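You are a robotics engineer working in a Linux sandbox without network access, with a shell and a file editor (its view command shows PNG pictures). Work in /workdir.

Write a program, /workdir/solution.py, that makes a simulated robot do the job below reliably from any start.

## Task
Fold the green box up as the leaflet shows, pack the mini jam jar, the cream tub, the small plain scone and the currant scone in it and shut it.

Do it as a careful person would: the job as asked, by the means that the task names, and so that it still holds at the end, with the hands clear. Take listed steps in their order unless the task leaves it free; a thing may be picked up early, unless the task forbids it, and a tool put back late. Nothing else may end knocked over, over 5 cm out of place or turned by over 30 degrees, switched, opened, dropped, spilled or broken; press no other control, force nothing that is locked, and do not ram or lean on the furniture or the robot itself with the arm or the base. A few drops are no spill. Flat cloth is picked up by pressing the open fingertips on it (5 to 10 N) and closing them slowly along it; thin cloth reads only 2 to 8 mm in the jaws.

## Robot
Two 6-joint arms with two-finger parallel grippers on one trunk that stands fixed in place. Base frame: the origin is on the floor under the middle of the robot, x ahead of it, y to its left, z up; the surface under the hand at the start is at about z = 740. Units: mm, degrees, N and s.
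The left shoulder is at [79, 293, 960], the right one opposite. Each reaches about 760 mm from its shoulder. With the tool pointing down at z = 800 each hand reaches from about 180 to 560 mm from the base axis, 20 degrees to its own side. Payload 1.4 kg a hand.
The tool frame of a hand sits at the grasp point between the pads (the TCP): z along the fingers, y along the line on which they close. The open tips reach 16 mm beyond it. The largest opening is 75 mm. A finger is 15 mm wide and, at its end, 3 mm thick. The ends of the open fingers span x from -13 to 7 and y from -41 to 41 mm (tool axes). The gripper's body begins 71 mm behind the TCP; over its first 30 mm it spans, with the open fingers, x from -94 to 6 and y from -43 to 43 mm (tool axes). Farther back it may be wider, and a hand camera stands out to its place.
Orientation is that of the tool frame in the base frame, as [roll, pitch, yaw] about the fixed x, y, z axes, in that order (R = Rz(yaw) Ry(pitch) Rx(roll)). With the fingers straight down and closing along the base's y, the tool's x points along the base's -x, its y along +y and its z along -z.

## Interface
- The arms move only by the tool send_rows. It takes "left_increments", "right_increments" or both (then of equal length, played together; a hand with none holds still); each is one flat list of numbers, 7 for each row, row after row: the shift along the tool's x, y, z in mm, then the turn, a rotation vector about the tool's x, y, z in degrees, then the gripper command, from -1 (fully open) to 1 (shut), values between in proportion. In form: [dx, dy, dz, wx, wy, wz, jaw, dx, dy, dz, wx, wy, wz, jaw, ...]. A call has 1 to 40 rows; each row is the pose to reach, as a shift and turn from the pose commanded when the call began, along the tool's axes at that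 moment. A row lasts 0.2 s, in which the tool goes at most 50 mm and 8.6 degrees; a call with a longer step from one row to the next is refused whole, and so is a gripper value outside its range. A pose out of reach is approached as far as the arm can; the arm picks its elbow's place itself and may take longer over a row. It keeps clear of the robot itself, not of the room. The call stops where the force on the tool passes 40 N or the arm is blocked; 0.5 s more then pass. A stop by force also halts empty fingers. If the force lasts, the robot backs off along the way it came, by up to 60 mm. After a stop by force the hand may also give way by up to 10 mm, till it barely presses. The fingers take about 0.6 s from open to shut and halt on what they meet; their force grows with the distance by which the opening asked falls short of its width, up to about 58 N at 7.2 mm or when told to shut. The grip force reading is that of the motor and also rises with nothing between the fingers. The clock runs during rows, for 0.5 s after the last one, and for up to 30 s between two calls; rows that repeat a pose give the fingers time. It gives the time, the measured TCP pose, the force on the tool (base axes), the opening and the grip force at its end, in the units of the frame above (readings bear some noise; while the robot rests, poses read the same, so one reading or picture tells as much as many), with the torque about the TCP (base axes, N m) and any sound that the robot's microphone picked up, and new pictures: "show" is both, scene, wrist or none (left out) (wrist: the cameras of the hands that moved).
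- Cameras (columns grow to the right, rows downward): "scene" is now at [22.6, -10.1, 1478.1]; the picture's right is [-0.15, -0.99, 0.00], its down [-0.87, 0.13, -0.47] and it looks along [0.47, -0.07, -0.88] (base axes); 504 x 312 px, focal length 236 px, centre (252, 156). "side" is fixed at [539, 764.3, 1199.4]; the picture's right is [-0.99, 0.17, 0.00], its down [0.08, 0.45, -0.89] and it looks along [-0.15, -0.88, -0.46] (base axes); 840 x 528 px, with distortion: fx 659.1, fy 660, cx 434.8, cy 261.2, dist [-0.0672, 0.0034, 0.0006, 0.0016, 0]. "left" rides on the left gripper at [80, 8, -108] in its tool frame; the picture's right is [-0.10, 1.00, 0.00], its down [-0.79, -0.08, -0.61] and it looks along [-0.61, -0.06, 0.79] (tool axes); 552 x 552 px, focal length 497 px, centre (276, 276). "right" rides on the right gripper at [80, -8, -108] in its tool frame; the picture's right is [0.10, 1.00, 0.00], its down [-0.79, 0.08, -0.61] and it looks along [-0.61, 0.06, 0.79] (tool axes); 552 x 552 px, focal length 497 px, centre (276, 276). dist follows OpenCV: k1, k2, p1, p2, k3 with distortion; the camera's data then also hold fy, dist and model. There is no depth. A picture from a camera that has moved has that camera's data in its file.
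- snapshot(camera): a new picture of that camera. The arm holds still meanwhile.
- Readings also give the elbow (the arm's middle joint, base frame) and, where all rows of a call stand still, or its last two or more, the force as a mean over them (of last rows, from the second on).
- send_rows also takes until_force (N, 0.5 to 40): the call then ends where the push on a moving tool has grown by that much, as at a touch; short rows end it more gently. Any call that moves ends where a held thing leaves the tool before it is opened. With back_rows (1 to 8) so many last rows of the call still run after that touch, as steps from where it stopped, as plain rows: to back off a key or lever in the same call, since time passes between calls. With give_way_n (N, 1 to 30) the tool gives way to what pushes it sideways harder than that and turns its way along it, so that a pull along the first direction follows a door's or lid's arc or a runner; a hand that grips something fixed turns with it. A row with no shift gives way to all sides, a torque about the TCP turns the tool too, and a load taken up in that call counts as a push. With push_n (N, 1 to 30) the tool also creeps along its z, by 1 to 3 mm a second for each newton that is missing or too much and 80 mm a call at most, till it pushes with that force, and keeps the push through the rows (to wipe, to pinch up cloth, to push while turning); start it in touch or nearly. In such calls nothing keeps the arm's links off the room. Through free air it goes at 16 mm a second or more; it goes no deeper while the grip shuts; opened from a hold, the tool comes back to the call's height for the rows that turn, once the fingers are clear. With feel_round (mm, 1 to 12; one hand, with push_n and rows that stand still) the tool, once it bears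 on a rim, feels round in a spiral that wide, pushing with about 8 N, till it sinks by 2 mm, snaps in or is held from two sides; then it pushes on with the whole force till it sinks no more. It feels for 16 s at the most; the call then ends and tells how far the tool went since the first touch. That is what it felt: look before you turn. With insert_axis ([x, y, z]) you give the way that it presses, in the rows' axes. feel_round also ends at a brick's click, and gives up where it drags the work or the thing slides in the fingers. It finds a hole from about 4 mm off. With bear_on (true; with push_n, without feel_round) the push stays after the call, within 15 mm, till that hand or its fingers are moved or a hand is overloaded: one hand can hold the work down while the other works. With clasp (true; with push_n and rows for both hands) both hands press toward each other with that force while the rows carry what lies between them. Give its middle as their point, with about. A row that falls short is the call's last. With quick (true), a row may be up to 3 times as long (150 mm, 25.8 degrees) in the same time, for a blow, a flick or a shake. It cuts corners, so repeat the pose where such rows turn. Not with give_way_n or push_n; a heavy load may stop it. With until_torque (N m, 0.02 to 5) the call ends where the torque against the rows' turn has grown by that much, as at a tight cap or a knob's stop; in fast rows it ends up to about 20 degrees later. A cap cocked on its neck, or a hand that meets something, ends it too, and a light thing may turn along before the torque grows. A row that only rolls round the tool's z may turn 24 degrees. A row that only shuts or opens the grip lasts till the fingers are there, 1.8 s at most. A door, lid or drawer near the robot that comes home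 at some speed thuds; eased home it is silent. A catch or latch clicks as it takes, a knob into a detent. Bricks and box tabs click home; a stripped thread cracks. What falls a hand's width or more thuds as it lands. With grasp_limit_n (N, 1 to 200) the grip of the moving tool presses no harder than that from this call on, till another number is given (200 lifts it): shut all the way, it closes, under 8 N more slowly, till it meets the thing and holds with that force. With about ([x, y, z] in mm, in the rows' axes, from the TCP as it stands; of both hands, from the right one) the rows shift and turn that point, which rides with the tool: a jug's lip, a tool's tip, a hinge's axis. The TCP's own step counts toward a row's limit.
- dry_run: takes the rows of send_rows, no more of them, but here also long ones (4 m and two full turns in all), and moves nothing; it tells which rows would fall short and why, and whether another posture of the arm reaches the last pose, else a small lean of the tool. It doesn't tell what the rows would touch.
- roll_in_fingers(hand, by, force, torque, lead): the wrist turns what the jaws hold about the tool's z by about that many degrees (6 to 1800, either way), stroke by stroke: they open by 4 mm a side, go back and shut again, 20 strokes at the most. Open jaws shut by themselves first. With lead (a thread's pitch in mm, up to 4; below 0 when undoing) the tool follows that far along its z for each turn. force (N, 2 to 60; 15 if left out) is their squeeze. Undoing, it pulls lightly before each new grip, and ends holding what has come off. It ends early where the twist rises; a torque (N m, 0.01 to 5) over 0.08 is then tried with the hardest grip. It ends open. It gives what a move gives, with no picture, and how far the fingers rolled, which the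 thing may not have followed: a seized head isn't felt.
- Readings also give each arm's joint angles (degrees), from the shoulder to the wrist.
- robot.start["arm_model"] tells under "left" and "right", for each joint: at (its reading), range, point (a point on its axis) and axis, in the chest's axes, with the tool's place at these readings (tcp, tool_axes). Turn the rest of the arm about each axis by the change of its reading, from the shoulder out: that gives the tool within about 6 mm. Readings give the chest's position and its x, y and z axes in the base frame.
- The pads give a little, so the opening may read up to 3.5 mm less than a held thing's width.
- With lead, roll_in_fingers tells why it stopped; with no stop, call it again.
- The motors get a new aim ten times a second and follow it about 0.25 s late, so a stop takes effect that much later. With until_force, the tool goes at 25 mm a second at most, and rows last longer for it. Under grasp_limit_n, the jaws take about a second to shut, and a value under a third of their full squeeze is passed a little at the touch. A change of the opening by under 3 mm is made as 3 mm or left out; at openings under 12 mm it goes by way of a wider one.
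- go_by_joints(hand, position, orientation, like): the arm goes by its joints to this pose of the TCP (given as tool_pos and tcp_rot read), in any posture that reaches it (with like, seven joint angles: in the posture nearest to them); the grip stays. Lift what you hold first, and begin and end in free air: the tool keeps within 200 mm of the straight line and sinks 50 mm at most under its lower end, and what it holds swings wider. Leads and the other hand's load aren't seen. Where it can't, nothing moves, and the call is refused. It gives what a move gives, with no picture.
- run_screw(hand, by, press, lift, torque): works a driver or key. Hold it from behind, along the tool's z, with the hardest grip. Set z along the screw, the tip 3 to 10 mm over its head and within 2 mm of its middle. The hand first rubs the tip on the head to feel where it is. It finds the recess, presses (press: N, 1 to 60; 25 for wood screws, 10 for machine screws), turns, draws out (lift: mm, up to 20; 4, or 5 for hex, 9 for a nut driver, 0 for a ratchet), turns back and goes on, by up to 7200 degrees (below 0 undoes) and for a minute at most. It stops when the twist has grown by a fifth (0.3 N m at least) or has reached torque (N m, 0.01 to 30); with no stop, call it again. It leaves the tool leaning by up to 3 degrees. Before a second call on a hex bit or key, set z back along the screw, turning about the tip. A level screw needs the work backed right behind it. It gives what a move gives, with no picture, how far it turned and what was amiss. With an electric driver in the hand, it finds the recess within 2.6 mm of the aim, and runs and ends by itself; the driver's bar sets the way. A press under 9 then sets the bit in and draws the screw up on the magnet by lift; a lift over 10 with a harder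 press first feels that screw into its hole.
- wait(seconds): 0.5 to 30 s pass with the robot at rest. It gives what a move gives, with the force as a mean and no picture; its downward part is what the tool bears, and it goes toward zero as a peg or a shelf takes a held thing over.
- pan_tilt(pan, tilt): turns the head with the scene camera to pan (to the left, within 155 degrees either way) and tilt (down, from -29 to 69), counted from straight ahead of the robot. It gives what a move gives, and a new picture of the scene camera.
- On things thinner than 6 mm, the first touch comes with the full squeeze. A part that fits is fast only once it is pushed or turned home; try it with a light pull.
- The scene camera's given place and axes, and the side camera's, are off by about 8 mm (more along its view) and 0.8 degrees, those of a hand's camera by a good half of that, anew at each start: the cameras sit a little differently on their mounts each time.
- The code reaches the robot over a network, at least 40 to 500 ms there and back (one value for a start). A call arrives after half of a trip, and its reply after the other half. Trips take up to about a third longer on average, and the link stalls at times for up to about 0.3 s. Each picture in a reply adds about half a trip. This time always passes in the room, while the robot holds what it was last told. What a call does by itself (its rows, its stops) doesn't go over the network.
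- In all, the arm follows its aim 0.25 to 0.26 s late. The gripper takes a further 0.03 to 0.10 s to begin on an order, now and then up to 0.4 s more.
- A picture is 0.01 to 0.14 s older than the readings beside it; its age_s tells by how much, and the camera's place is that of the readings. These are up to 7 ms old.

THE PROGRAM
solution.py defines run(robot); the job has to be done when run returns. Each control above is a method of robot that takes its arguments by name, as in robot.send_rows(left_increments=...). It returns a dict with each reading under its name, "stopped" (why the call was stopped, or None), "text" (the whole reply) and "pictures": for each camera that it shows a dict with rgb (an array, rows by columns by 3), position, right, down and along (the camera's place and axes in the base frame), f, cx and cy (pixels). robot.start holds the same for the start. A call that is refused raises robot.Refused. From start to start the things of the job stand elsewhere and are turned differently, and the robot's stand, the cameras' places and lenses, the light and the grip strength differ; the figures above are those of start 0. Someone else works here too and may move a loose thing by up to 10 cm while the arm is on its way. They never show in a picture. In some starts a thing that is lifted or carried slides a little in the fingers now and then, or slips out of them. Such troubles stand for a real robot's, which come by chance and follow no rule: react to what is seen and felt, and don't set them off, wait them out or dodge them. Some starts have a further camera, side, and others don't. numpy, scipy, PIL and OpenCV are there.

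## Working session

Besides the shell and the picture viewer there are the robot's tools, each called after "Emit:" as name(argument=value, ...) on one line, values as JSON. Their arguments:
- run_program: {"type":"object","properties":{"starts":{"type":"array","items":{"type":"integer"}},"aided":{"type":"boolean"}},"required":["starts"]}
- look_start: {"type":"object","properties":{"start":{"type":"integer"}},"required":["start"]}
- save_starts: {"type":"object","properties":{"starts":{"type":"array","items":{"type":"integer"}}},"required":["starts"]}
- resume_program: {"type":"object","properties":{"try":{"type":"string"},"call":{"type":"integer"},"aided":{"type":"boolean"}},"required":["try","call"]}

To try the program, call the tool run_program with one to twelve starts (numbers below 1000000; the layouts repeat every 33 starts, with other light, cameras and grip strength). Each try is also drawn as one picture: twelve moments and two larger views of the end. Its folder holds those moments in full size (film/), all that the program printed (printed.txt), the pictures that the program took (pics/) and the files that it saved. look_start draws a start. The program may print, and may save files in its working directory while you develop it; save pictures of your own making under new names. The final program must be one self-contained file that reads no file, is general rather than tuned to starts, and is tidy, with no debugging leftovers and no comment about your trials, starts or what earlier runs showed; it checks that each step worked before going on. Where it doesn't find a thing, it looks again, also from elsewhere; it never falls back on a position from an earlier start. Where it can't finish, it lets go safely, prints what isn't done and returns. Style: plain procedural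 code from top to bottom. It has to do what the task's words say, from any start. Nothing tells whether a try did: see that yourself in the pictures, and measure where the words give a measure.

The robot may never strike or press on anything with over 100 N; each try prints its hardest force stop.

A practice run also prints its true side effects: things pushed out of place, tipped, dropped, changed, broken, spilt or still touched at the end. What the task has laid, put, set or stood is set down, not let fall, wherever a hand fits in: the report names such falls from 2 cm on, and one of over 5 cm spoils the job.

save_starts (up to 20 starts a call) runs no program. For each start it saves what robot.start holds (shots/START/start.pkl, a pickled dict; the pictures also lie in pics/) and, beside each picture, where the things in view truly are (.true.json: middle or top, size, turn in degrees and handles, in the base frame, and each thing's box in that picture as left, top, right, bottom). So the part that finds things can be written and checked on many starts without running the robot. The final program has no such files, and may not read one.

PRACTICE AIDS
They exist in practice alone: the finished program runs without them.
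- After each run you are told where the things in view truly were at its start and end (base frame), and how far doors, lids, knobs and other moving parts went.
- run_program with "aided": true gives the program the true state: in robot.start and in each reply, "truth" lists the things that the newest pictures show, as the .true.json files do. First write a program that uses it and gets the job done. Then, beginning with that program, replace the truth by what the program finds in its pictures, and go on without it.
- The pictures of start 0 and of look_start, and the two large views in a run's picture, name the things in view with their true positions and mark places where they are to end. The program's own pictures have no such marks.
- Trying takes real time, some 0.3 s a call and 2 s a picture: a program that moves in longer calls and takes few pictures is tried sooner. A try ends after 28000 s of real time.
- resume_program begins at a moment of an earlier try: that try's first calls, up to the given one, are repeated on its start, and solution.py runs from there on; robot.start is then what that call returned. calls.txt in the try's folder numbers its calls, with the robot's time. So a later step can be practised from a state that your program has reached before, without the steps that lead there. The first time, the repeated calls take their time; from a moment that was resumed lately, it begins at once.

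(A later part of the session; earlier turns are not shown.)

```bash
cd /workdir && cat src/d_see.py src/e_find.py
```

```text
# ---------------------------------------------------------------- seeing the box

def given_camera(picture):
    view = Rotation.from_matrix(np.array([picture[k] for k in ("right", "down", "along")]).T)
    return TABLE_AXES @ (np.array(picture["position"]) - TABLE_ORIGIN), TABLE_AXES @ view.as_matrix()


def project(shot, points):
    local = (points - shot.eye) @ shot.view
    return local[..., :2] / np.maximum(local[..., 2:], 1) * shot.f + shot.centre


def rays(shot, pixels):
    flat = (np.asarray(pixels, float) - shot.centre) / shot.f
    return np.concatenate([flat, np.ones_like(flat[..., :1])], -1) @ shot.view.T


def sample(image, pixels, outside=0.0):
    return ndimage.map_coordinates(image, [pixels[..., 1] - 0.5, pixels[..., 0] - 0.5], np.float32,
                                   order=1, cval=outside)


def aim_camera(shot):
    """Set a picture's camera by the estimate, and how its place and turn depend on the estimate."""
    slope = np.zeros((6, SIZE))
    if shot.camera == "scene":
        shot.eye, shot.view = shot.given[0] + S.x[HEAD][:3], turn(S.x[HEAD][3:]) @ shot.given[1]
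        slope[:, HEAD] = np.eye(6)
    else:
        errors, (offset, view) = arm_errors(shot.camera), S.arm[shot.camera].mount
        place, axes, points, joint_axes, frames = chain(shot.camera, shot.joints, errors)
        shot.eye, shot.view = place + axes @ (offset + errors[26:29]), axes @ turn(errors[29:]) @ view
        turns = np.r_[joint_axes, [X, Y]]
        shifts = np.radians(np.cross(turns, shot.eye - np.r_[points, points[:1], points[:1]]))
        own = slope[:, ARM[shot.camera]:ARM[shot.camera] + 32]
        own[:, [0, 1, 2, 3, 4, 5, 24, 25]] = np.c_[shifts, turns].T
        own[:3, 6:24] = np.hstack([np.eye(3), *frames[:5]])
        own[:3, 26:29] = own[3:, 29:] = axes
    shot.slope = slope


def cover(shot, mask, spheres):
    depths = (spheres[:, :3] - shot.eye) @ shot.view[:, 2]
    for centre, radius, depth in zip(project(shot, spheres[:, :3]), spheres[:, 3], depths):
        if depth > radius and abs(centre).max() < 3000:
            stretch = np.sqrt(1 + np.sum(((centre - shot.centre) / shot.f) ** 2))
            cv2.circle(mask, np.int32(centre).tolist(), int(radius * shot.f / depth * stretch), 1, -1)


def robot_mask(shot):
    """Where the robot's own parts hide the table in a picture."""
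    mask = np.zeros(shot.rgb.shape[:2], np.uint8)
    for hand in HANDS:
        gap = S.reply[hand + "_finger_gap"]
        if hand != shot.camera:
            cover(shot, mask, body_spheres(hand, link_angles(hand), gap) + (0, 0, 0, 6))
            continue
        place, axes = true_pose(hand)
        parts = [[(8, y, z) for y in (-47, 47) for z in (-64, -80)] + [(-94, -47, -64), (-94, 47, -64)]]
        for s in (-1, 1):
            parts.append([(x, s * (gap / 2 + y), z) for x, thick, z in
                          ((8, 3, 16), (-5, 3, 16), (8, 25, -50), (8, 25, -66), (-94, 25, -50))
                          for y in (0, thick)])
        for part in parts:
            hull = cv2.convexHull(np.int32(project(shot, place + np.array(part) @ axes.T)))
            cv2.fillConvexPoly(mask, hull, 1)
            cv2.polylines(mask, [hull], True, 1, 14 if S.arm[hand].mounted else 50)
    return mask


def steady_picture(camera):
    for _ in range(6):
        picture = call("snapshot", camera=camera)["pictures"][camera]
        if camera == "scene":
            break
        place, axes = read_pose(camera)
        if np.linalg.norm(place + axes @ S.arm[camera].mount[0] - given_camera(picture)[0]) < 1.8:
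            break
        log("unsteady", np.linalg.norm(place + axes @ S.arm[camera].mount[0] - given_camera(picture)[0]))  #DEV
        call("wait", seconds=0.8)
    return picture


def take(camera, picture=None):
    """A new picture with its camera, its greenness and what hides parts of it."""
    picture = picture or steady_picture(camera)
    shot = SimpleNamespace(camera=camera, rgb=np.asarray(picture["rgb"]), f=picture["f"],
                           centre=np.array([picture["cx"], picture["cy"]]), given=given_camera(picture),
                           joints=None if camera == "scene" else link_angles(camera))
    aim_camera(shot)
    smooth = cv2.GaussianBlur(shot.rgb.astype(np.float32), (0, 0), 0.7) + 4
    red, green, blue = smooth.transpose(2, 0, 1)
    shot.smooth = smooth
    shot.green = np.log(green / np.maximum(red, 0.9 * blue))
    shot.contrast = (green - red) / cv2.GaussianBlur(green, (0, 0), 8)
    shot.hidden = robot_mask(shot)
    return shot


def cast(eye, directions, frames):
    """How many lengths of each direction it is from the eye to each panel's nearer face."""
    rotations, shifts = frames
    starts = np.einsum("ki,kij->kj", eye - shifts, rotations)[:, None]
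    ways = directions @ rotations
    reach = (np.sign(starts[..., 2]) * CARD / 2 - starts[..., 2]) / (ways[..., 2] + 1e-9)
    hit = panel_at(starts + ways * reach[..., None]) == np.arange(len(NAMES))[:, None]
    return np.where(hit & (reach > 0), reach, np.inf)


def visible_edges(shot, frames):
    """The edge points that should show as a border of green: panels, points, pixels, normals."""
    rotations, shifts = frames[0][EDGE_PANEL], frames[1][EDGE_PANEL]
    middle = np.einsum("nij,nj->ni", rotations, EDGE_POINT) + shifts
    outward = np.einsum("nij,nj->ni", rotations, EDGE_NORMAL)
    face = rotations[:, :, 2] * np.sign(np.sum((shot.eye - middle) * rotations[:, :, 2], 1))[:, None]
    points = middle + face * CARD / 2
    pixels = project(shot, points)
    along = project(shot, points + np.cross(face, outward)) - pixels
    normals = along[:, ::-1] * (1, -1) / (np.linalg.norm(along, axis=1)[:, None] + 1e-9)
    spread = np.sum((project(shot, points + outward) - pixels) * normals, 1)
    normals *= np.sign(spread)[:, None]
    cut_width = np.sum((project(shot, points - face * CARD) - pixels) * normals, 1)
    depth = (points - shot.eye) @ shot.view[:, 2]
    keep = (depth > 30) & (abs(spread) * depth > 0.15 * shot.f) & (sample(shot.hidden, pixels, 1) == 0)
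    keep = np.flatnonzero(keep)
    open_view = cast(shot.eye, rays(shot, pixels[keep]), frames).min(0) > depth[keep] - 5
    beyond = cast(shot.eye, rays(shot, pixels[keep] + 1.5 * normals[keep]), frames).min(0)
    keep = keep[open_view & (np.isinf(beyond) | (EDGE_CUT[keep] & (cut_width[keep] > 2.5)))]
    return EDGE_PANEL[keep], points[keep], pixels[keep], normals[keep]


def edge_slopes(shot, x, frames, panels, points, pixels, normals):
    """How far each edge point moves along its normal with the camera, the box and each crease."""
    depth = (points - shot.eye) @ shot.view[:, 2]
    pull = np.c_[normals, -np.sum(normals * (pixels - shot.centre), 1) / shot.f]
    pull = (pull * (shot.f / depth)[:, None]) @ shot.view.T
    columns = [-pull, -np.radians(np.cross(points - shot.eye, pull)), pull[:, :2],
               np.radians(np.cross(points - (*x[BOX][:2], 0), pull))[:, 2:]]
    for k, name in enumerate(NAMES):
        _, point, axis, _ = PANELS[name]
        arm = points - (frames[0][k] @ (*point, 0) + frames[1][k])
        columns.append(np.radians(np.cross(arm, pull) @ (frames[0][k] @ axis)) * CARRIED[name][panels])
    return np.column_stack(columns)


def find_borders(shot, pixels, normals, ranges):
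    """How far along its normal from each pixel green ends; nan where it does not within range."""
    steps = np.arange(-int(ranges.max()) - 5, int(ranges.max()) + 6)
    line = pixels[:, None] + normals[:, None] * steps[:, None]
    green, contrast = sample(shot.green, line, np.nan), sample(shot.contrast, line, np.nan)
    inside = 2 if shot.camera == "scene" else 3
    fits = (green[:, 5 - inside:-5 - inside] > 0.13) & (np.minimum(green[:, 7:-3], green[:, 9:-1]) < 0.11)
    fits &= (sample(shot.hidden, line, 1)[:, 5:-5] == 0) & (abs(steps[5:-5]) <= ranges[:, None])
    drop = np.nan_to_num(contrast[:, 4:-6] - contrast[:, 6:-4])
    best = (drop * fits * (1 - 0.4 * abs(steps[5:-5]) / ranges[:, None])).argmax(1)
    best, rows = np.clip(best, 1, drop.shape[1] - 2), np.arange(len(pixels))
    before, peak, after = (drop[rows, best + k] for k in (-1, 0, 1))
    fine = np.clip((before - after) / np.minimum(2 * (before - 2 * peak + after), -1e-6), -0.5, 0.5)
    return np.where(fits[rows, best] & (peak > 0.04), steps[5:-5][best] + fine, np.nan)


def fit_box(shot, least=0.55):
    """Correct the whole estimate by the box's edges in a picture. Returns for each panel how many
    of its edge points were met and how many should show, or None where the picture does not fit."""
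    link = np.r_[shot.slope, np.eye(SIZE)[BOX.start:]]
    jitter = np.zeros(len(link))
    jitter[:6] = [0.2] * 3 + [0.03] * 3 if shot.camera == "scene" else [0.6] * 3 + [0.15] * 3
    prior = link @ S.cov @ link.T + np.diag(jitter ** 2)
    eye, view, change, unit = shot.eye, shot.view, np.zeros(len(link)), np.eye(len(link))
    for share in (2.5, 2, 1.5, 1, 0.7, 0.45, 0.3, 0.15, 0.07, 0, 0):
        x = np.r_[S.x[:BOX.start], S.x[BOX.start:] + change[6:]]
        shot.eye, shot.view = eye + change[:3], turn(change[3:6]) @ view
        frames = panel_frames(x)
        panels, points, pixels, normals = visible_edges(shot, frames)
        if len(panels) < 15:
            break
        slopes = edge_slopes(shot, x, frames, panels, points, pixels, normals)
        ranges = np.minimum(share * np.sqrt(np.sum(slopes @ prior * slopes, 1)), 40 * share) + 4
        offsets = find_borders(shot, pixels, normals, ranges)
        found = np.isfinite(offsets)
        slopes, ranges, target = slopes[found], ranges[found], offsets[found] + slopes[found] @ change
        for _ in range(4):
            miss = target - slopes @ change
            weights = 1 / (1 + (4 * miss / ranges) ** 2) / (ranges / 2.5) ** 2
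            information = slopes.T @ (slopes * weights[:, None])
            pull = np.linalg.solve(unit + information @ prior, slopes.T @ (weights * target))
            change = prior @ pull
    met = abs(offsets) < 2.5 if len(panels) >= 15 else np.zeros(0, bool)
    show_fit(shot, pixels, met, change, prior)  #DEV
    if met.sum() < max(15, least * len(met)):
        aim_camera(shot)
        return None
    gain = S.cov @ link.T
    S.x = S.x + gain @ pull
    S.cov = S.cov - gain @ np.linalg.solve(unit + information @ prior, information) @ gain.T
    S.cov = (S.cov + S.cov.T) / 2
    return {name: (met[panels == k].sum(), (panels == k).sum()) for k, name in enumerate(NAMES)}


def fit_fingertips(shot):
    """Find where a hand's camera sits from its open fingertips, seen against the green card."""
    hand, half = shot.camera, S.reply[shot.camera + "_finger_gap"] / 2 + 1.2
    offset, view = S.arm[hand].mount
    corners = np.array([(7.5, -half, 16), (7.5, half, 16)])

    def seen(errors):
        local = (corners - offset - errors[:3]) @ turn(errors[3:]) @ view
        return local[:, :2] / local[:, 2:] * shot.f + shot.centre

    index = np.arange(26, 32) + ARM[hand]
    found = []
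    for column, row in seen(S.x[index]).astype(int):
        window = shot.green[row - 50:row + 60, column - 45:column + 45]
        level = (np.percentile(window, 80) + np.percentile(window[-20:], 15)) / 2
        labels = ndimage.label(ndimage.binary_opening(window < level, np.ones((3, 3))))[0]
        finger = labels == np.bincount(labels[-1], minlength=2)[1:].argmax() + 1
        rows, columns = np.nonzero(finger)
        if len(rows) < 200 or rows.min() < 5 or finger[rows.min() + 8].sum() > 22:
            return False
        found.append((column - 44.5 + columns[rows < rows.min() + 4].mean(), row - 50 + rows.min()))
    for _ in range(2):
        slope = np.array([(seen(S.x[index] + e) - seen(S.x[index])).ravel() for e in np.eye(6)]).T
        gain = S.cov[:, index] @ slope.T
        gain = gain @ np.linalg.inv(slope @ gain[index] + 1.5 * np.eye(4))
        S.x = S.x + gain @ (found - seen(S.x[index])).ravel()
        S.cov = S.cov - gain @ slope @ S.cov[index]
    log("fingertips", hand, np.ravel(found), (found - seen(S.x[index])).ravel(), S.x[index])  #DEV
    S.arm[hand].mounted = True
    return True


# ---------------------------------------------------------------- seeing the table

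# Radius and height of each kind of thing, the height of its coloured top, and the grip for it.
KINDS = {"jar": (21.5, 42, 38, 20), "tub": (26, 35, 33, 10), "scone": (24.5, 36, 30, 4)}
THINGS = {"jar": "jar", "tub": "tub", "first scone": "scone", "second scone": "scone"}
CELL = 4.0
TABLE = np.stack(np.meshgrid(np.arange(-700, 700, CELL), np.arange(100, 900, CELL)), -1)


def disc(radius, cell):
    steps = np.arange(-int(radius / cell) - 1, int(radius / cell) + 2) * cell
    return np.clip((radius - np.hypot(*np.meshgrid(steps, steps))) / cell + 0.5, 0, 1).astype(np.float32)


def summed(image, kernel):
    return cv2.filter2D(np.float32(image), -1, kernel, borderType=cv2.BORDER_CONSTANT)


def plan_view(shot, places, z):
    """A picture laid out at a height: its red and its yellow beyond the wood's, and what shows."""
    pixels = project(shot, np.dstack([places, np.full(places.shape[:2], z)]))
    blur = 2 / (places[0, 1, 0] - places[0, 0, 0])
    red, green, blue = (cv2.GaussianBlur(sample(shot.smooth[..., k], pixels, 100), (0, 0), blur)
                        for k in range(3))
    red, yellow, seen = np.log(red / green), np.log(green / blue), sample(shot.hidden, pixels, 1) == 0
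    wood = seen & (red > 0.08) & (red < 0.42) & (yellow > 0.28)
    tint = (np.median(red[wood]), np.median(yellow[wood])) if wood.mean() > 0.1 else (0.25, 0.5)
    view = SimpleNamespace(red=red - tint[0], yellow=yellow - tint[1], seen=seen)
    view.wood = seen & (abs(view.red + 0.04) < 0.11) & (abs(view.yellow) < 0.15)
    view.card = seen & (sample(shot.green, pixels) > 0.13) & (view.yellow > -0.5)
    return view


def thing_scores(shot, kind, places):
    """How well the top of a thing of this kind fits at each place, up to 1."""
    radius, _, top, _ = KINDS[kind]
    cell = places[0, 1, 0] - places[0, 0, 0]
    view = plan_view(shot, places, top)
    if kind == "tub":
        match = np.clip((-view.red - view.yellow - 0.85) / 0.15, 0, 1)
    elif kind == "jar":
        match = np.clip((view.red - view.yellow - 0.2) / 0.15, 0, 1) * (view.red > -0.06)
    else:
        plain = view.wood & (view.red > -0.06)
        around = summed(view.red * plain, disc(80, cell)) / (summed(plain, disc(80, cell)) + 1)
        match = np.clip((view.red - around - 0.01) / 0.06, 0, 1) * (view.yellow > -0.13) * (view.red < 0.3)
        radius -= 3
    match = match * view.seen
    clutter = view.seen & ~view.wood & (summed(view.card, disc(7, cell)) < 0.5)

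    def share(image, inner, outer, least):
        parts = [summed(a, disc(outer, cell)) - (summed(a, disc(inner, cell)) if inner else 0)
                 for a in (image, view.seen)]
        return parts[0] / np.maximum(parts[1], least * np.pi * (outer ** 2 - inner ** 2) / cell ** 2)

    return (share(match, 0, radius, 0.7) - share(match, radius + 3, radius + 16, 0.5)
            - 0.8 * share(clutter, radius + 22, radius + 50, 0.5))


def spot_things(shot, kind, places, count, least):
    """The best places for so many things of a kind."""
    scores, found = thing_scores(shot, kind, places), []
    while len(found) < count and scores.max() > least:
        best = places[np.unravel_index(scores.argmax(), scores.shape)]
        away = np.linalg.norm(places - best, axis=2)
        weights = np.maximum(scores - 0.85 * scores.max(), 0) * (away < 15)
        found.append(np.tensordot(weights, places) / weights.sum())
        scores[away < 42] = 0
    return found


def find_blank(shot):
    """The place and turn at which the flat blank covers the picture's green best, and how well."""
    view = plan_view(shot, TABLE, CARD)
    green = np.where(view.card, 1.0, -1.0 * view.seen)
    steps = np.arange(-81, 82) * CELL
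    square, best = np.stack(np.meshgrid(steps, steps), -1), (0, None)
    for yaw in range(-180, 180, 3):
        shape = np.float32(panel_at(turned(square, -yaw)) >= 0)
        scores = summed(green, shape) / shape.sum()
        if scores.max() > best[0]:
            best = (scores.max(), (*TABLE[np.unravel_index(scores.argmax(), scores.shape)], yaw))
    return best


def on_blank(places, box, margin):
    """Which cells of the table's map lie within a margin of the flat blank."""
    inside = panel_at(turned(places - box[:2], -box[2])) >= 0
    return ndimage.distance_transform_edt(~inside) * CELL < margin


def map_room(shot):
    """Map how far each place is from the table's edges and from whatever else stands on it."""
    view = plan_view(shot, TABLE, 0)
    free = view.wood | on_blank(TABLE, S.x[BOX], 16)
    for place in S.things.values():
        shadow = shot.eye[:2] + (place - shot.eye[:2]) * shot.eye[2] / (shot.eye[2] - 20)
        free |= np.linalg.norm(TABLE - shadow, axis=2) < 52
    taken = ndimage.binary_opening(~free, np.ones((2, 2)))
    taken = ndimage.binary_closing(np.pad(taken, 9, "edge"), disc(28, CELL) > 0.5)[9:-9, 9:-9]
    S.floor_room = ndimage.distance_transform_edt(~taken) * CELL
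    front = int(np.percentile(np.argmax(~taken[:, 100:250], axis=0), 70))
    S.table_front = TABLE[front, 0, 1]
    taken[:front + 8] = False
    S.air_room = ndimage.distance_transform_edt(~(taken & ~ndimage.binary_dilation(~view.seen))) * CELL


def room(distances, places):
    cells = (np.asarray(places)[..., :2] - TABLE[0, 0]) / CELL
    return ndimage.map_coordinates(distances, [cells[..., 1:], cells[..., :1]], order=1, mode="nearest")[..., 0]
```

```bash
cd /workdir && cat src/f_carry.py
```

```text
# ---------------------------------------------------------------- going about and looking

HEAD_TILT = 58


def eased(hand, p):
    """The pose, leant toward the hand's shoulder as far as its reach asks."""
    way = S.arm[hand].links[0][:2] - p[:2]
    for extra in range(0, 60, 5):
        leant = p.copy()
        leant[4:6] += extra * way / np.linalg.norm(way)
        if reaches(hand, leant, margin=6):
            return leant
    return p


def route(hand, p, height):
    """Poses that lead up to a height, across, and down to a pose."""
    start, end = (changed(q, z=max(q[2], height)) for q in (here(hand), p))
    count = int(np.linalg.norm(end[:3] - start[:3]) / 80) + 2
    return [eased(hand, q) for q in np.linspace(start, end, count)] + [p]


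def travel(hand, p, height=175):
    return move(hand, *route(hand, p, height), step=40, spin=7)


def rest_pose(hand):
    return pose(SIDE[hand] * 490, 215, 205, SIDE[hand] * -30, gap=75)


def rest(*hands):
    """Take hands out of the head camera's view of the table."""
    paths = {hand: route(hand, rest_pose(hand), 175) for hand in hands or HANDS
             if np.linalg.norm((here(hand) - rest_pose(hand))[:3]) > 30}
    if paths:
        move_both(paths, step=40, spin=7)


def viewpoint(hand, target, height, yaw, lean=(0, 0), sight=(-78, 0, 124)):
    """A pose, with the fingertips at a height, from which a hand's camera sees a point."""
    way = S.arm[hand].links[0][:2] - target[:2]
    for extra in range(0, 55, 5):
        p = pose(*target, yaw, lean + extra * way / np.linalg.norm(way), 75)
        axes = tool_pose(p)[1]
        ray = axes @ sight
        eye = target + ray * (height - target[2] + (axes @ (78, 0, -124))[2]) / ray[2]
        p[:3] = eye + axes @ (-78, 0, 124)
        if ray[2] < -30 and reaches(hand, p, margin=7):
            return p
    return None


def look(*cameras):
    """Correct the estimate by new pictures. Returns the last one that fitted, if any."""
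    fitted = None
    for camera in cameras:
        shot = take(camera)
        if camera != "scene" and not S.arm[camera].mounted and fit_fingertips(shot):
            shot = take(camera)
        fitted = shot if fit_box(shot) else fitted
    compare()  #DEV
    return fitted


def look_from(hand, point, height, yaw, lean=(0, 0), over=130):
    """Look at a point of the box with a hand's camera. The yaw is for the right hand."""
    s = SIDE[hand]
    p = viewpoint(hand, on_box(pose(*point))[:3], height, s * yaw, np.multiply(lean, (s, 1)))
    if p is None:
        return None
    travel(hand, p, max(over, height))
    return look(hand)


def locate_blank():
    """Find the flat blank with the head camera."""
    rest()
    for _ in range(3):
        shot = take("scene")
        score, box = find_blank(shot)
        if score > 0.5:
            expect(BOX, box, [8, 8, 2], afresh=True)
            fit_box(shot)
            compare()  #DEV
            return shot
    raise Failed("the flat box is not to be seen")


def calibrate(hand, views):
    """Learn an arm's errors from pictures of the flat blank in several postures."""
    s, turn_of = SIDE[hand], S.x[BOX][2]
    seen = [look_from(hand, (*turned((s * x, y), -turn_of) + (0, 45), 0), height, yaw, lean)
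            for x, y, height, yaw, lean in views]
    if sum(shot is not None for shot in seen) < len(views) // 2:
        raise Failed(f"the {hand} hand's camera does not find the box")


# ---------------------------------------------------------------- picking and placing

TIPS_UP = 12


def spot_all(shot, names):
    """Note where the named things stand. Returns the names of those that did not show."""
    missing = []
    for kind in KINDS:
        wanted = [name for name in names if THINGS[name] == kind]
        known = [S.things[name] for name in S.things if THINGS[name] == kind and name not in wanted]
        found = spot_things(shot, kind, TABLE, len(wanted) + len(known), 0.35) if wanted else []
        found = [p for p in found if all(np.linalg.norm(p - q) > 35 for q in known)][:len(wanted)]
        if len(found) == 2 and wanted[0] in S.things:
            found.sort(key=lambda p: np.linalg.norm(p - S.things[wanted[0]]))
        S.things.update(zip(wanted, found))
        missing += wanted[len(found):]
    log("spotted", {n: S.things[n].round() for n in names if n not in missing}, missing)  #DEV
    return missing


def find_things(names):
    """Find things with the head camera, turning it to either side if need be."""
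    rest()
    missing = spot_all(take("scene"), names)
    for pan in (25, -25, 0) if missing else ():
        shot = take("scene", call("pan_tilt", pan=pan, tilt=HEAD_TILT)["pictures"]["scene"])
        missing = spot_all(shot, missing)
    if missing:
        raise Failed(f"the {missing[0]} is not to be seen")


def spot_closely(hand, name, span, least):
    """Where a thing stands by a hand's camera, within a span of where it is thought to be."""
    steps = np.arange(-span - 75, span + 75, 1.5)
    places = S.things[name] + np.stack(np.meshgrid(steps, steps), -1)
    found = spot_things(take(hand), THINGS[name], places, 2, least)
    others = [S.things[other] for other in S.things if other != name]
    found = [p for p in found if abs(p - S.things[name]).max() < span
             and all(np.linalg.norm(p - q) > 25 for q in others)]
    log("close", name, [p - S.things[name] for p in found], found)  #DEV
    return found[0] if found else None


def grasp_pose(place, yaw, lean, gap=75, z=TIPS_UP):
    """Jaws round an upright thing, the hand leaning toward its camera."""
    ahead = turned((0, 12 * np.tan(np.radians(lean - 21))), yaw)
    return pose(*place + ahead, z, yaw, turned((0, -lean), yaw), gap)


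def crowding(hand, p, name):
    """By how many mm a hand in a pose comes too near to anything but the named thing."""
    joints, margin = joints_for(hand, p)
    if margin < 5 or not reaches(hand, changed(p, (0, 0, 50))):
        return np.inf
    spheres = body_spheres(hand, joints, p[6])
    centres, radii = spheres[:-7, :3], spheres[:-7, 3]
    if platform_room(spheres) < 12:
        return np.inf
    gaps = [np.hypot(room(S.air_room, centres), np.maximum(centres[:, 2] - 145, 0)) - 12]
    gaps += [np.hypot(np.maximum(np.linalg.norm(centres[:, :2] - place, axis=1) - 26, 0),
                      np.maximum(centres[:, 2] - 42, 0)) - 6
             for other, place in S.things.items() if other != name]
    if crease("back") > 45:
        local = np.c_[turned(spheres[:, :2] - S.x[BOX][:2], -S.x[BOX][2]), spheres[:, 2]]
        for middle, half in (((0, 0, 0), (110, 65, 70)), ((0, 65, 0), (150, 8, 250))):
            gaps.append(np.linalg.norm(np.maximum(abs(local - middle) - half, 0), axis=1) - 8)
    return sum(max((spheres[:len(gap), 3] - gap).max(), 0) for gap in gaps)


def best_grasp(name, place, hands, leans):
    """Cost, hand, yaw and lean of the best way to hold a thing at a place."""
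    options = []
    for hand in hands:
        out = place - S.arm[hand].links[0][:2]
        heading = np.degrees(np.arctan2(-out[0], out[1]))
        options += [(crowding(hand, grasp_pose(place, heading + twist, lean), name) + abs(twist) / 20
                     + abs(lean - 22) / 15 + np.linalg.norm(out) / 200, hand, heading + twist, lean)
                    for twist in (0, 20, -20, 45, -45, 70, -70, 90, -90) for lean in leans]
    return min(options)


def holds(hand):
    return 22 < S.reply[hand + "_finger_gap"] < 66


def set_jaws(hand, gap, **options):
    move(hand, *[changed(here(hand), gap=gap)] * 6, **options)


def pick(name, hands, leans):
    """Take a thing up, looking for it anew if it has gone. Returns the hand and its lean."""
    for attempt in range(6):
        if attempt:
            find_things([name])
        cost, hand, yaw, lean = best_grasp(name, S.things[name], hands, leans)
        log("grasp", name, round(cost, 1), hand, round(yaw), lean)  #DEV
        if np.isinf(cost):
            return None
        rest(OTHER[hand])
        view = viewpoint(hand, np.r_[S.things[name], 30], 150, yaw, sight=(-45, 0, 124))
        travel(hand, view)
        place = spot_closely(hand, name, 60, 0.3)
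        if place is None:
            continue
        S.things[name], p = place, grasp_pose(place, yaw, lean)
        if np.isinf(crowding(hand, p, name)):
            continue
        travel(hand, changed(p, z=58), 100)
        if spot_closely(hand, name, 14, 0.2) is None:
            continue
        move(hand, p, step=12)
        if tip(hand)[2] < TIPS_UP + 8:
            set_jaws(hand, 0, grasp_limit_n=KINDS[THINGS[name]][3])
            state(hand, "closed " + name)  #DEV
            move(hand, changed(p, z=58, gap=0), step=12)
            if holds(hand):
                return hand, lean
        set_jaws(hand, 75, grasp_limit_n=200)
    raise Failed(f"the {name} could not be picked up")


def bring(hand, *poses, step=22):
    """Take the held thing through poses. Returns whether it is still in the jaws."""
    poses = [changed(p, gap=0) for p in poses]
    if holds(hand) and not move(hand, *poses, step=step, spin=5):
        call("wait", seconds=1)
        if holds(hand):
            move(hand, poses[-1], step=step, spin=5)
    return holds(hand)


def carry(hand, name, p):
    """Carry the held thing to above a pose, no higher than need be."""
    for height in (66, 100, 160):
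        poses = route(hand, changed(p, z=height), height)
        if all(crowding(hand, changed(q, gap=50), name) < 8 for q in poses[1:-2]):
            break
    return bring(hand, *poses)


def set_down(hand, name, *poses):
    """Lower the held thing through poses and open the jaws. Returns whether it came along."""
    arrived = bring(hand, *poses[:-1], changed(poses[-1], -Z), step=12)
    state(hand, "put " + name)  #DEV
    set_jaws(hand, 2 * KINDS[THINGS[name]][0] + 10, grasp_limit_n=200)
    move(hand, eased(hand, changed(here(hand), z=max(here(hand)[2], 60))), step=20)
    return arrived


# ---------------------------------------------------------------- making room

OUTLINE = EDGE_POINT[EDGE_CUT][::3, :2]
# Where leaning grippers come low while they fold: half width, and from and to in y.
WORK_ZONES = ((405, -95, 150), (330, -190, 225), (185, 0, 500))


def blank_crowding(box):
    """How badly the flat blank, and the hands that work on it, fit at a place."""
    points = turned(OUTLINE, box[2]) + box[:2]
    hands = np.array([(-300, 30), (300, 30), (-175, 185), (175, 185)]) + box[:2]
    return (np.sum(np.maximum(22 - room(S.air_room, points), 0) ** 2)
            + np.sum(np.maximum(PLATFORM_Y + 10 - points[:, 1], 0) ** 2)
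            + np.sum(np.maximum((80, 80, 40, 40) - room(S.air_room, hands), 0) ** 2))


def choose_site():
    sites = [np.array([x, y, 0.0]) for x in range(-120, 81, 10) for y in range(395, 411, 5)]
    return min(sites, key=lambda b: blank_crowding(b) + 0.05 * b[0] ** 2 + 0.5 * (b[1] - 400) ** 2)


def next_stage(box, site):
    """Where to drag the blank next on its way to the site."""
    way = np.r_[site[:2] - box[:2], wrap(site[2] - box[2])]
    stages = np.ceil(max(np.linalg.norm(way[:2]) / 60, abs(way[2]) / 16))
    if stages <= 1:
        return box + way
    shifts = [np.array([x, y, 0]) for x in range(-40, 41, 10) for y in range(-40, 41, 10)]
    return box + way / stages + min(shifts, key=lambda d: blank_crowding(box + way / stages + d) + d @ d)


def in_the_way(site, margin):
    """The cells of the table's map that the blank crosses on its way or that the folding needs."""
    box, cells = S.x[BOX], on_blank(TABLE, S.x[BOX], margin + 30)
    for _ in range(14):
        box = next_stage(box, site)
        cells |= on_blank(TABLE, box, margin + 35)
    x, y = (TABLE - site[:2]).transpose(2, 0, 1)
    for half, near, far in WORK_ZONES:
        cells |= (abs(x) < half + margin) & (y > near - margin) & (y < far + margin)
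    return cells


def park(name, barred):
    """Move a thing to the nearest free place from which it can be packed."""
    for _ in range(4):
        held = pick(name, HANDS, (0, 12, 22, 32, 42, 47))
        if held is None:
            raise Failed(f"the {name} is out of reach")
        hand, lean = held
        places = TABLE[::3, ::3].reshape(-1, 2)
        costs = np.linalg.norm(places - S.things[name], axis=1) / 10 + 1000 * barred[::3, ::3].ravel()
        costs += 5 * np.maximum(60 - room(S.floor_room, places), 0) + np.maximum(100 - room(S.air_room, places), 0)
        span = np.linalg.norm(places - S.arm[hand].links[0][:2], axis=1)
        costs += np.maximum(span - 500 - 3.5 * min(lean, 24), 0) + np.maximum(340 - places[:, 1], 0)
        for other in S.things.keys() - {name}:
            costs += 3 * np.maximum(110 - np.linalg.norm(places - S.things[other], axis=1), 0)
        options = [(best_grasp(name, places[k], [hand], [lean]), k) for k in np.argsort(costs)[:48:6]]
        (_, _, yaw, _), k = min(options, key=lambda option: option[0][0] + costs[option[1]])
        log("park", name, places[k], round(costs[k]))  #DEV
        p = grasp_pose(places[k], yaw, lean)
        carry(hand, name, p)
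        if set_down(hand, name, p):
            S.things[name] = places[k]
            return
        find_things([name])
    raise Failed(f"the {name} could not be moved")


def clear_site(site):
    """Move the things that are in the way of the folding."""
    for _ in range(8):
        find_things(list(THINGS))
        needed = in_the_way(site, 0)
        names = [name for name in THINGS if room(1.0 * needed, S.things[name]) > 0.5]
        if not names:
            return
        name = min(names, key=lambda n: best_grasp(n, S.things[n], HANDS, (22, 42))[0])
        park(name, in_the_way(site, 18))
    raise Failed("there is no room to fold the box")


def drag(goal):
    """Slide the blank with a pressing fingertip of each hand. It follows them only in part."""
    box = S.x[BOX].copy()
    spots = [np.array(p) for p in ((-165, 0), (165, 0), (0, 195), (0, -65), (-60, 70), (60, 70))]
    strokes = {hand: [] for hand in HANDS}
    for hand in HANDS:
        for spot in spots:
            a, b = turned(spot, box[2]) + box[:2], turned(spot, goal[2]) + goal[:2]
            ends = [eased(hand, pose(*q, 3, 0, (SIDE[hand] * 25, 0))) for q in (a - 0.2 * (b - a), b + 0.3 * (b - a))]
            if min(a[1], b[1]) > S.table_front + 25 and all(crowding(hand, q, None) < 12 for q in ends):
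                strokes[hand].append(ends)
    options = [(left, right) for left in strokes["left"] for right in strokes["right"]
               if min(right[k][0] - left[k][0] for k in (0, 1)) > 60]
    if not options:
        raise Failed("the hands do not reach the flat box")
    pair = dict(zip(HANDS, max(options, key=lambda o: np.linalg.norm((o[0][0] - o[1][0])[:2]))))
    move_both({hand: route(hand, changed(a, z=12), 120) for hand, (a, b) in pair.items()}, step=35, spin=7)
    move_both({hand: [a, changed(a, push=-7 * Z)] for hand, (a, b) in pair.items()}, step=8)
    pull = {hand: 3.5 * (b - a)[:3] / max(np.linalg.norm((b - a)[:3]), 10) - 7 * Z for hand, (a, b) in pair.items()}
    count = int(max(np.linalg.norm((b - a)[:3]) for a, b in pair.values()) / 9) + 2
    move_both({hand: [changed(q, push=pull[hand]) for q in np.linspace(a, b, count)] + [changed(b, push=-7 * Z)]
               for hand, (a, b) in pair.items()}, step=12)
    move_both({hand: [b, changed(b, z=40)] for hand, (a, b) in pair.items()}, step=15)
    log("dragged", box, "->", goal)  #DEV


def bring_blank(site):
    """Drag the blank to the site, with its lid away from the robot."""
    for attempt in range(22):
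        locate_blank()
        slack = 1 + attempt // 8
        if np.linalg.norm(S.x[BOX][:2] - site[:2]) < 9 * slack and abs(wrap(S.x[BOX][2])) < 3 * slack:
            S.x[BOX.start + 2] = wrap(S.x[BOX][2])
            return
        clear_site(site)
        drag(next_stage(S.x[BOX], site))
    raise Failed("the flat box could not be slid into place")


def get_ready():
    """Look round, learn the arms' errors, and lay the blank out with room about it."""
    for hand in HANDS:
        jump(hand, rest_pose(hand))
    call("pan_tilt", pan=0, tilt=HEAD_TILT)
    locate_blank()
    for hand in HANDS:
        calibrate(hand, ((0, 20, 150, 0, (0, 0)), (60, -25, 110, 70, (0, 0)), (110, 15, 100, 0, (20, -10)),
                         (0, -35, 90, 100, (0, -15)), (80, 105, 100, -30, (10, -25))))
        rest(hand)
    shot = locate_blank()
    find_things(list(THINGS))
    map_room(shot)
    site = choose_site()
    log("site", site)  #DEV
    save("cal")  #DEV
    bring_blank(site)
    clear_site(site)
```

```bash
cd /workdir && cat src/g_fold.py
```

```text
# ---------------------------------------------------------------- poses and looks for the folding

def folded(angles):
    """The estimate with some creases set otherwise."""
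    x = S.x.copy()
    x[[CREASE[name] for name in angles]] = list(angles.values())
    return x


def on_panel(angles, name, point, off=0):
    """Where a point of the flat blank lies, so far off its panel's middle plane, and the panel's axes."""
    rotations, shifts = panel_frames(folded(angles))
    k = NAMES.index(name)
    return rotations[k] @ (*point, off) + shifts[k], rotations[k]


def touch(angles, name, point, off, yaw, lean, force=0, gap=0, finger=0):
    """A fingertip at a point of a panel, pushing it the way it folds."""
    place, axes = on_panel(angles, name, point, off)
    return pose(*place, yaw + S.x[BOX][2], turned(lean, S.x[BOX][2]), gap, finger, axes[:, 2] * force)


def astride(angles, name, point, heading, flip, gap=0):
    """The jaws on either face of a panel, the hand lying in its plane toward a heading."""
    place, axes = on_panel(angles, name, point)
    along, across = -np.array([cos(heading), sin(heading), 0]), flip * np.array([-sin(heading), cos(heading), 0])
    return pose_of(place, axes @ np.c_[across, np.cross(along, across), along], gap)


def box_shift(x, y, z):
    return np.r_[turned((x, y), S.x[BOX][2]), z]


def agreement(shots, x):
    """About how many more square mm of green than of other colours the box would cover in pictures."""
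    rotations, shifts = panel_frames(x)
    total = 0
    for shot in shots:
        mask = np.zeros(shot.green.shape, np.uint8)
        for k, name in enumerate(NAMES):
            corners = np.array(PANELS[name][3]) @ rotations[k][:, :2].T + shifts[k]
            cv2.fillPoly(mask, [np.int32(np.clip(project(shot, corners) - 0.5, -4000, 4000) * 8)], 1, shift=3)
        covered = (mask > shot.hidden)
        scale = np.linalg.norm(shot.eye - (*x[BOX][:2], 0)) / shot.f
        total += (2 * np.count_nonzero(shot.green[covered] > 0.13) - covered.sum()) * scale ** 2
    return total


def scan(shots, index, values, cost):
    """The one value for some entries of the estimate that fits the pictures best. Leaving the present
    value has a cost for each unit."""
    x, scores = S.x.copy(), []
    for value in values:
        x[index] = value
        scores.append(agreement(shots, x) - min(cost * abs(value - S.x[index[0]]), 1200))
    return values[np.argmax(scores)]


def align(shots, scans, reach):
    """Bring the estimate near enough to the pictures for the fit by edges. Each scan names creases and
    the range that they may be in; reach is how far the box may have slid."""
    expected = S.x.copy()
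    for share in (1, 0.5, 0.25):
        for *names, low, high in scans:
            index = [CREASE[name] for name in names]
            S.x[index] = expected[index]
            S.x[index] = scan(shots, index, np.arange(low, high + 1, 3), 80)
            expect(index, None, 3, afresh=True)
        for k, span in zip(range(BOX.start, BOX.stop), (reach, reach, reach / 3)):
            S.x[k] = scan(shots, [k], S.x[k] + np.linspace(-span, span, 11) * share, 0)
    log("aligned", S.x[BOX] - expected[BOX], [(s[0], round(expected[CREASE[s[0]]]), round(crease(s[0]))) for s in scans])  #DEV
    expect(BOX, None, [4, 4, 1.2])


def study(shots, scans=()):
    """Correct the estimate by pictures, searching wider if the box is not where it was left."""
    before = S.x.copy(), S.cov.copy()
    for reach in (15, 60, 120):
        S.x, S.cov = before[0].copy(), before[1].copy()
        align(shots, scans, reach)
        fitted = False
        for shot in shots:
            aim_camera(shot)
            fitted = bool(fit_box(shot, 0.55)) or fitted
        if fitted:
            compare()  #DEV
            return
    raise Failed("the box is not to be made out")


def glance(*scans):
    study([take("scene")], scans)


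def standby_pose(hand):
    """Beside the box, with a view of its walls or, once it is packed, of its lid."""
    s = SIDE[hand]
    if len(S.packed) == len(THINGS):
        return on_box(pose(s * 225, -25, 190, s * 80, (s * 42, -6), 75))
    return on_box(pose(s * 205, -35, 150, s * 75, (s * 6, 0), 75))


def stand_by(hand):
    if np.linalg.norm((here(hand) - standby_pose(hand))[:7]) > 25:
        travel(hand, standby_pose(hand), 150)


def inspect(hand, *scans):
    """Look at the box with the head and, from beside it, with a hand."""
    stand_by(hand)
    shots = [take("scene")]
    keep_truth()  #DEV
    shots.append(take(hand))
    keep_truth(True)  #DEV
    study(shots, scans)


def let_go(hand, gap, shift=(0, 0, 70)):
    """Ease off, open the jaws, and leave by a shift in the box frame."""
    p = changed(here(hand), gap=gap)
    move(hand, changed(here(hand)), p, p, p, changed(p, box_shift(*shift)), step=20)


def grips_card(hand):
    return 0.9 < S.reply[hand + "_finger_gap"] < 8


# ---------------------------------------------------------------- front and back wall

def press_floor(meanwhile=()):
    """Hold the floor down with the left hand. The right one may move while the floor sinks."""
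    p = on_box(pose(-25, 30, 3, 0, (-15, 8), 70))
    travel("left", changed(p, z=10 + 32 * sin(crease("floor"))), 120)
    move_both({"left": [p], "right": meanwhile} if meanwhile else {"left": [p]}, step=5)
    move("left", changed(p, push=-25 * Z), step=8)
    expect_crease("floor", 0, 0)


def draw_up_ear(hand, tilt):
    """Nothing gets under the flat blank, so an ear is drawn up by the friction at its edge."""
    s, name = SIDE[hand], hand + " back ear"

    def at_edge(angle, inward=0, up=0):
        p = touch({name: angle}, name, (s * 157.4, 89), -0.5, 0, (s * (tilt - 0.6 * angle), 0))
        return changed(p, push=on_panel({name: angle}, name, (0, 0))[1] @ (-s * inward, 0, up))

    travel(hand, changed(at_edge(0), box_shift(s * 6, 0, 12)), 100)
    move(hand, changed(at_edge(0), box_shift(s * 4, 0, 0), push=-4 * Z), at_edge(0, 6.5, -6), step=5)
    state(hand, "edge")  #DEV
    move(hand, *[at_edge(a, 6.5, min(a / 18, 0.8)) for a in range(0, 43, 7)], step=10, spin=5)
    peek("lifted", hand)  #DEV
    move(hand, *[changed(here(hand), box_shift(s * x, 0, z)) for x, z in ((0, 0), (15, 20), (40, 30))], step=15)
    expect_crease(name, 10, 7)


def fold_back_ear(hand):
    """Get under a back ear and press it flat, so that it stays upright."""
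    s, name = SIDE[hand], hand + " back ear"

    def at(angle, force=0):
        out, off, tilt = (np.interp(angle, (0, 50, 120), v) for v in ((47, 42, 42), (-8, -3, -3), (50, 40, 18)))
        p = touch({name: angle}, name, (s * (EAR_X + out), 100), off, s * angle / 8.5, (s * tilt, -10), force)
        return changed(p, z=max(p[2], 3), push=p[8:11])

    travel(hand, changed(at(0), box_shift(s * 30, 0, 30)), 110)
    move(hand, changed(at(0), box_shift(s * 25, 0, 5)), changed(at(0), box_shift(s * 15, 0, 0)), at(0), step=14)
    move(hand, *[at(a, a / 70) for a in range(15, 170, 15)], at(172, 3), at(172, 3), step=14)
    peek("flat", hand)  #DEV
    move(hand, at(150, 1), at(120), at(90), changed(at(85), box_shift(s * 10, 0, 60)), step=20)
    expect_crease(name, 90, 3)
    expect(CREASE["back"], None, 0.2 * crease("back"))
    inspect(hand, (name, -12, 110))
    return crease(name) > 60


def ear_grip(hand, angle, lean, gap=0, force=0):
    """The jaws on the upright back ear, with the back wall at an angle."""
    y, z = turned((40, 33), angle) + (WALL_Y, CARD / 2)
    return on_box(pose(SIDE[hand] * EAR_X, y, z, 0, (0, lean), gap, push=-force * Z))


def longest_stroke(hand):
    """By how much a hand can turn the back wall in one grip: from its reach to its camera's lowest."""
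    leans = [lean for lean in range(-30, 3) if reaches(hand, ear_grip(hand, crease("back"), lean), margin=10)]
    return max(leans, default=-30) + 57


def swing_back_wall(hand, end):
    """Take the back wall by its ear and turn it up. Returns the hand's pose for each angle."""
    start, lean = crease("back"), min(longest_stroke(hand) - 57, max(end - crease("back") - 51, -12))

    def at(angle, gap=0, force=0):
        return ear_grip(hand, angle, lean - (angle - start), gap, force)

    for _ in range(3):
        travel(hand, changed(ear_grip(hand, start, lean - 12, 36), box_shift(0, -15, 70)), 150)
        move(hand, at(start, 36), step=20)
        set_jaws(hand, 0)
        state(hand, "ear")  #DEV
        if grips_card(hand):
            move(hand, *[at(a, 0, 4.5) for a in np.linspace(start, end, 5)[1:]], step=10, spin=5)
            peek("swung", "scene")  #DEV
            return at
        let_go(hand, 36, (0, -15, 70))
        inspect(hand)
    raise Failed("the back wall's ear could not be gripped")


def bend_back_wall(hand, end):
    """Bend the back wall so that it keeps a part of the angle."""
    end = min(end, crease("back") + longest_stroke(hand))
    at, stays = swing_back_wall(hand, end), 0.6 * (end - 14)
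    move(hand, at(stays + 8, 0, 2), step=10, spin=5)
    let_go(hand, 36, (0, -20, 70))
    expect_crease("back", stays - 2, 3)


def start_back_wall():
    """Fold an ear and bend the back wall by it. The blank then rocks back and lifts its front."""
    press_floor()
    inspect("right")
    for tilt in (14, 12, 16, 13, 15, 11, 17, 14):
        draw_up_ear("right", tilt)
        inspect("right")
        if crease("right back ear") > 7 and fold_back_ear("right"):
            break
    else:
        raise Failed("no ear of the flat box could be lifted")
    save("ear")  #DEV
    let_go("left", 70)
    stand_by("left")
    for end in (51, 56, 60):
        bend_back_wall("right", end)
        expect_crease("floor", crease("back"), 3)
        inspect("right", ("back", "floor", 0, 40))
        if crease("floor") > 12:
            return
    raise Failed("the back wall does not stay bent")


def rock_back():
    """Tip the blank back on its lid, which lifts its front off the table."""
    p = on_box(pose(40, 150, 5, 0, (15, -25)))
    travel("right", changed(p, z=60), 130)
    move("right", p, changed(p, z=60), step=12)
    expect_crease("floor", crease("back"), 3)
    inspect("right", ("floor", 0, 30))


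def fold_front_wall():
    """Get a finger under the front wall and press it over so far that it stays upright."""
    def at(angle, force=0):
        gap, x, y = (np.interp(angle, (25, 90, 150), v) for v in ((72, 42, 32), (24, 26, 26), (-33, -30, -29)))
        return touch({"floor": 0, "front": angle}, "front", (38, -WALL_Y - 47), -2, 88, (x, y), force, gap, -1)

    for _ in range(4):
        start = max(crease("front") - 8, 25)
        if start > 25:
            press_floor()
        elif crease("floor") < 12:
            rock_back()
        travel("right", changed(at(start), box_shift(0, -30, 45)), 130)
        move("right", at(start), step=14)
        if start == 25:
            press_floor([at(31, 1.4)])
        expect_crease("front", start + 5, 6)
        glance()
        peek("pressed", "scene"); state("right")  #DEV
        force = sweep("right", at, start + 8, 165, 1.9)
        peek("over", "scene")  #DEV
        move("right", *[at(a, force * (a - 90) / 80) for a in (150, 130, 110, 90)], at(75),
             changed(at(75), box_shift(0, -25, 45)), step=20)
        let_go("left", 70, (0, 0, 120))
        stand_by("left")
        expect_crease("front", 86, 3)
        expect_crease("floor", crease("back"), 3)
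        for hand in HANDS:
            expect_crease(hand + " front ear", -36, 6)
        inspect("right", ("floor", 0, 30), ("front", 0, 100), ("left front ear", "right front ear", -45, 6))
        if crease("front") > 72:
            return
    raise Failed("the front wall does not stay up")


def front_grip(hand, angles, gap=0, force=0):
    s = SIDE[hand]
    return changed(astride(angles, "front", (s * 58, -100), s * 18 - 90, s, gap), push=-force * Z)


def hold_front(hand, site):
    """Take the box by its front wall and hold it down at the site."""
    for _ in range(3):
        p = front_grip(hand, {}, 40)
        p[3:6] = front_grip(hand, {"front": min(crease("front"), 100 - crease("floor"))})[3:6]
        travel(hand, changed(p, -60 * tool_pose(p)[1][:, 2]), 160)
        move(hand, p, step=20)
        set_jaws(hand, 0)
        state(hand, "front")  #DEV
        if grips_card(hand):
            upright = {"floor": 0, "front": 88}
            lifted = changed(front_grip(hand, upright), 6 * Z)
            expect(BOX, site)
            move(hand, lifted, changed(front_grip(hand, upright), 6 * Z), front_grip(hand, upright),
                 front_grip(hand, upright, 0, 7), step=10)
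            expect_crease("floor", 0, 0.5)
            expect_crease("front", 88, 1.5)
            inspect(OTHER[hand])
            return
        let_go(hand, 40)
        inspect(hand, ("floor", 0, 30), ("front", 50, 100))
    raise Failed("the front wall could not be gripped")


# ---------------------------------------------------------------- ears and side walls

def fold_front_ear(hand):
    s, name = SIDE[hand], hand + " front ear"

    def at(angle, force=0):
        return touch({name: angle}, name, (s * (EAR_X + 42), -103), -5, s * (angle / 4.9 - 20), (s * 12, -8), force)

    for _ in range(3):
        start = min(crease(name), 60)
        travel(hand, at(start - 25), 120)
        move(hand, *[at(a, np.clip((a - start) / 70, 0, 2.5)) for a in np.arange(start - 20, 170, 15)],
             at(172, 2.5), at(172, 2.5), step=14)
        peek("flat", hand)  #DEV
        move(hand, at(150, 1), at(120), at(90), changed(at(85), z=110), step=20)
        expect_crease(name, 94, 3)
        inspect(hand, (name, -42, 110))
        if crease(name) > 70:
            return
    raise Failed(f"the {name} does not stay in")


def flap_pose(hand, outer, curl, roll, gap=0, force=0, out=36, y=-5, pitch=32, off=None):
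    """One fingertip on the back of a side's inner wall. The side is up by outer and bent over by curl."""
    s, top = SIDE[hand], min(max(curl / 2, curl - 13), 90)
    off = -4 - 26 * np.tan(np.radians(max(0, 100 - roll - outer - curl))) if off is None else off
    place, axes = on_panel({hand + " outer": outer, hand + " top": top, hand + " inner": curl - top, "floor": 0},
                           hand + " inner", (s * (INNER_X + out), y), off)
    gap = np.clip((105 - s * to_box(place)[0]) / cos(roll), 0, 70) if gap is None else gap
    tool = turn(Z * S.x[BOX][2]) @ turn(Y * s * roll) @ turn(X * pitch) @ FINGERS_DOWN
    return pose_of(place, tool, gap, -s, axes[:, 2] * force)


def raise_side(hand):
    """Bend a side up so that it stays off the table. The other hand lifts the box to let a finger under."""
    s, holder = SIDE[hand], OTHER[hand]

    def at(outer, curl=0, force=0, off=None):
        return flap_pose(hand, outer, curl, 50, 0, force, 42, 0, 12, off)

    for _ in range(3):
        low, under = changed(here(holder)), changed(at(0, off=0), 3 * Z)
        move(holder, low, changed(low, 45 * Z), step=15)
        travel(hand, changed(under, box_shift(s * 45, 0, 10)), 115)
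        move(hand, under, step=20)
        move(holder, low, changed(low, push=-12 * Z), step=12)
        move(hand, *[at(a, a / 4, a / 75) for a in (25, 37, 50, 62, 75, 88)], step=15)
        peek("up", "scene")  #DEV
        move(hand, at(65, 10, 0.3), at(38), changed(at(33), box_shift(s * 25, 0, 0)),
             changed(at(33), box_shift(s * 25, 0, 90)), step=20)
        expect_crease(hand + " outer", 40, 3)
        inspect(hand, (hand + " outer", 0, 60))
        if crease(hand + " outer") > 25:
            return
    raise Failed(f"the {hand} side does not stay up")


def roll_side(hand):
    """Stand a side up and roll its inner wall over the ears, till the open jaws are astride both."""
    start = flap_pose(hand, crease(hand + " outer") - 6, 0, 50, 45)
    travel(hand, changed(start, box_shift(SIDE[hand] * 25, 0, 0)), 150)
    move(hand, flap_pose(hand, crease(hand + " outer") - 2, 0, 50, 45), step=20)
    for stage in ((65, 4, 50, 45, 0.6), (90, 25, 48, 52, 2), (90, 60, 42, 52, 3), (90, 90, 30, None, 3.5),
                  (90, 105, 24, None, 4), (90, 125, 17, None, 4), (90, 150, 6, None, 3)):
        move(hand, flap_pose(hand, *stage), step=12, spin=4)
        peek(stage[:2], "scene+" + hand)  #DEV


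def seat_pose(hand, z, gap, force=0, inward=0):
    """The jaws astride a side wall, with the palm over its top."""
    return on_box(pose_of((SIDE[hand] * (99.5 - inward), 10, z), turn(X * 41) @ FINGERS_DOWN, gap, 0, -force * Z, 82))


def seat_side(hand):
    """Pinch the inner wall home and press on the top till its tabs click into the floor."""
    move(hand, seat_pose(hand, 32, 38, inward=14), seat_pose(hand, 17, 36, inward=12), step=12)
    for _ in range(3):
        move(hand, *[seat_pose(hand, 17, 0)] * 6, grasp_limit_n=200)
        move(hand, *[seat_pose(hand, 17, 0)] * 2, grasp_limit_n=6)
        state(hand, "pinched")  #DEV
        heard = ""
        for force in (12, 17, 21, 24):
            move(hand, seat_pose(hand, 14, 0, force), step=8)
            state(hand, force)  #DEV
            heard += S.reply.get("heard") or ""
            if "click" in heard:
                break
        move(hand, seat_pose(hand, 14, 0, 8), step=10, grasp_limit_n=200)
        peek("seated", "scene+" + hand)  #DEV
        if "click" in heard:
            for part, angle in (("outer", 90), ("top", 90), ("inner", 90), ("front ear", 90), ("back ear", 90)):
                expect_crease(f"{hand} {part}", angle, 1)
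            return
        move(hand, seat_pose(hand, 20, 0), *[seat_pose(hand, 20, 22, inward=5)] * 3, step=10)
    raise Failed(f"the {hand} side wall does not lock")


def fold_box():
    start_back_wall()
    save("back")  #DEV
    fold_front_wall()
    save("front")  #DEV
    site = np.array([S.x[BOX][0], 388, 0])
    fold_left(site)
    save("left")  #DEV
    fold_right(site)
    save("right")  #DEV
    lock_sides()


def fold_left(site):
    hold_front("right", site)
    fold_front_ear("left")
    if not any(fold_back_ear("left") for _ in range(3)):
        raise Failed("the left back ear does not stay in")
    raise_side("left")
    for _ in range(4):
        bend_back_wall("left", 96)
        inspect("left", ("back", 10, 70))
        if crease("back") > max(33, 87 - longest_stroke("right")):
            break
    let_go("right", 40, (20, 0, 90))
    inspect("right", ("floor", 0, 45))


def fold_right(site):
    stand_by("right")
    hold_front("left", site)
    fold_front_ear("right")
    raise_side("right")


def lock_sides():
    at = swing_back_wall("right", 89)
    move("right", at(89, 0, 15), step=10)
    expect_crease("back", 87, 2)
    let_go("left", 40, (-20, 0, 90))
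    inspect("left")
    save("up")  #DEV
    roll_side("left")
    seat_side("left")
    let_go("right", 36, (0, -10, 70))
    inspect("right")
    save("one")  #DEV
    roll_side("right")
    seat_side("right")
    for hand in HANDS:
        move(hand, seat_pose(hand, 18, 0))
        let_go(hand, 30, (0, -20, 100))
        stand_by(hand)
    inspect("right")
```

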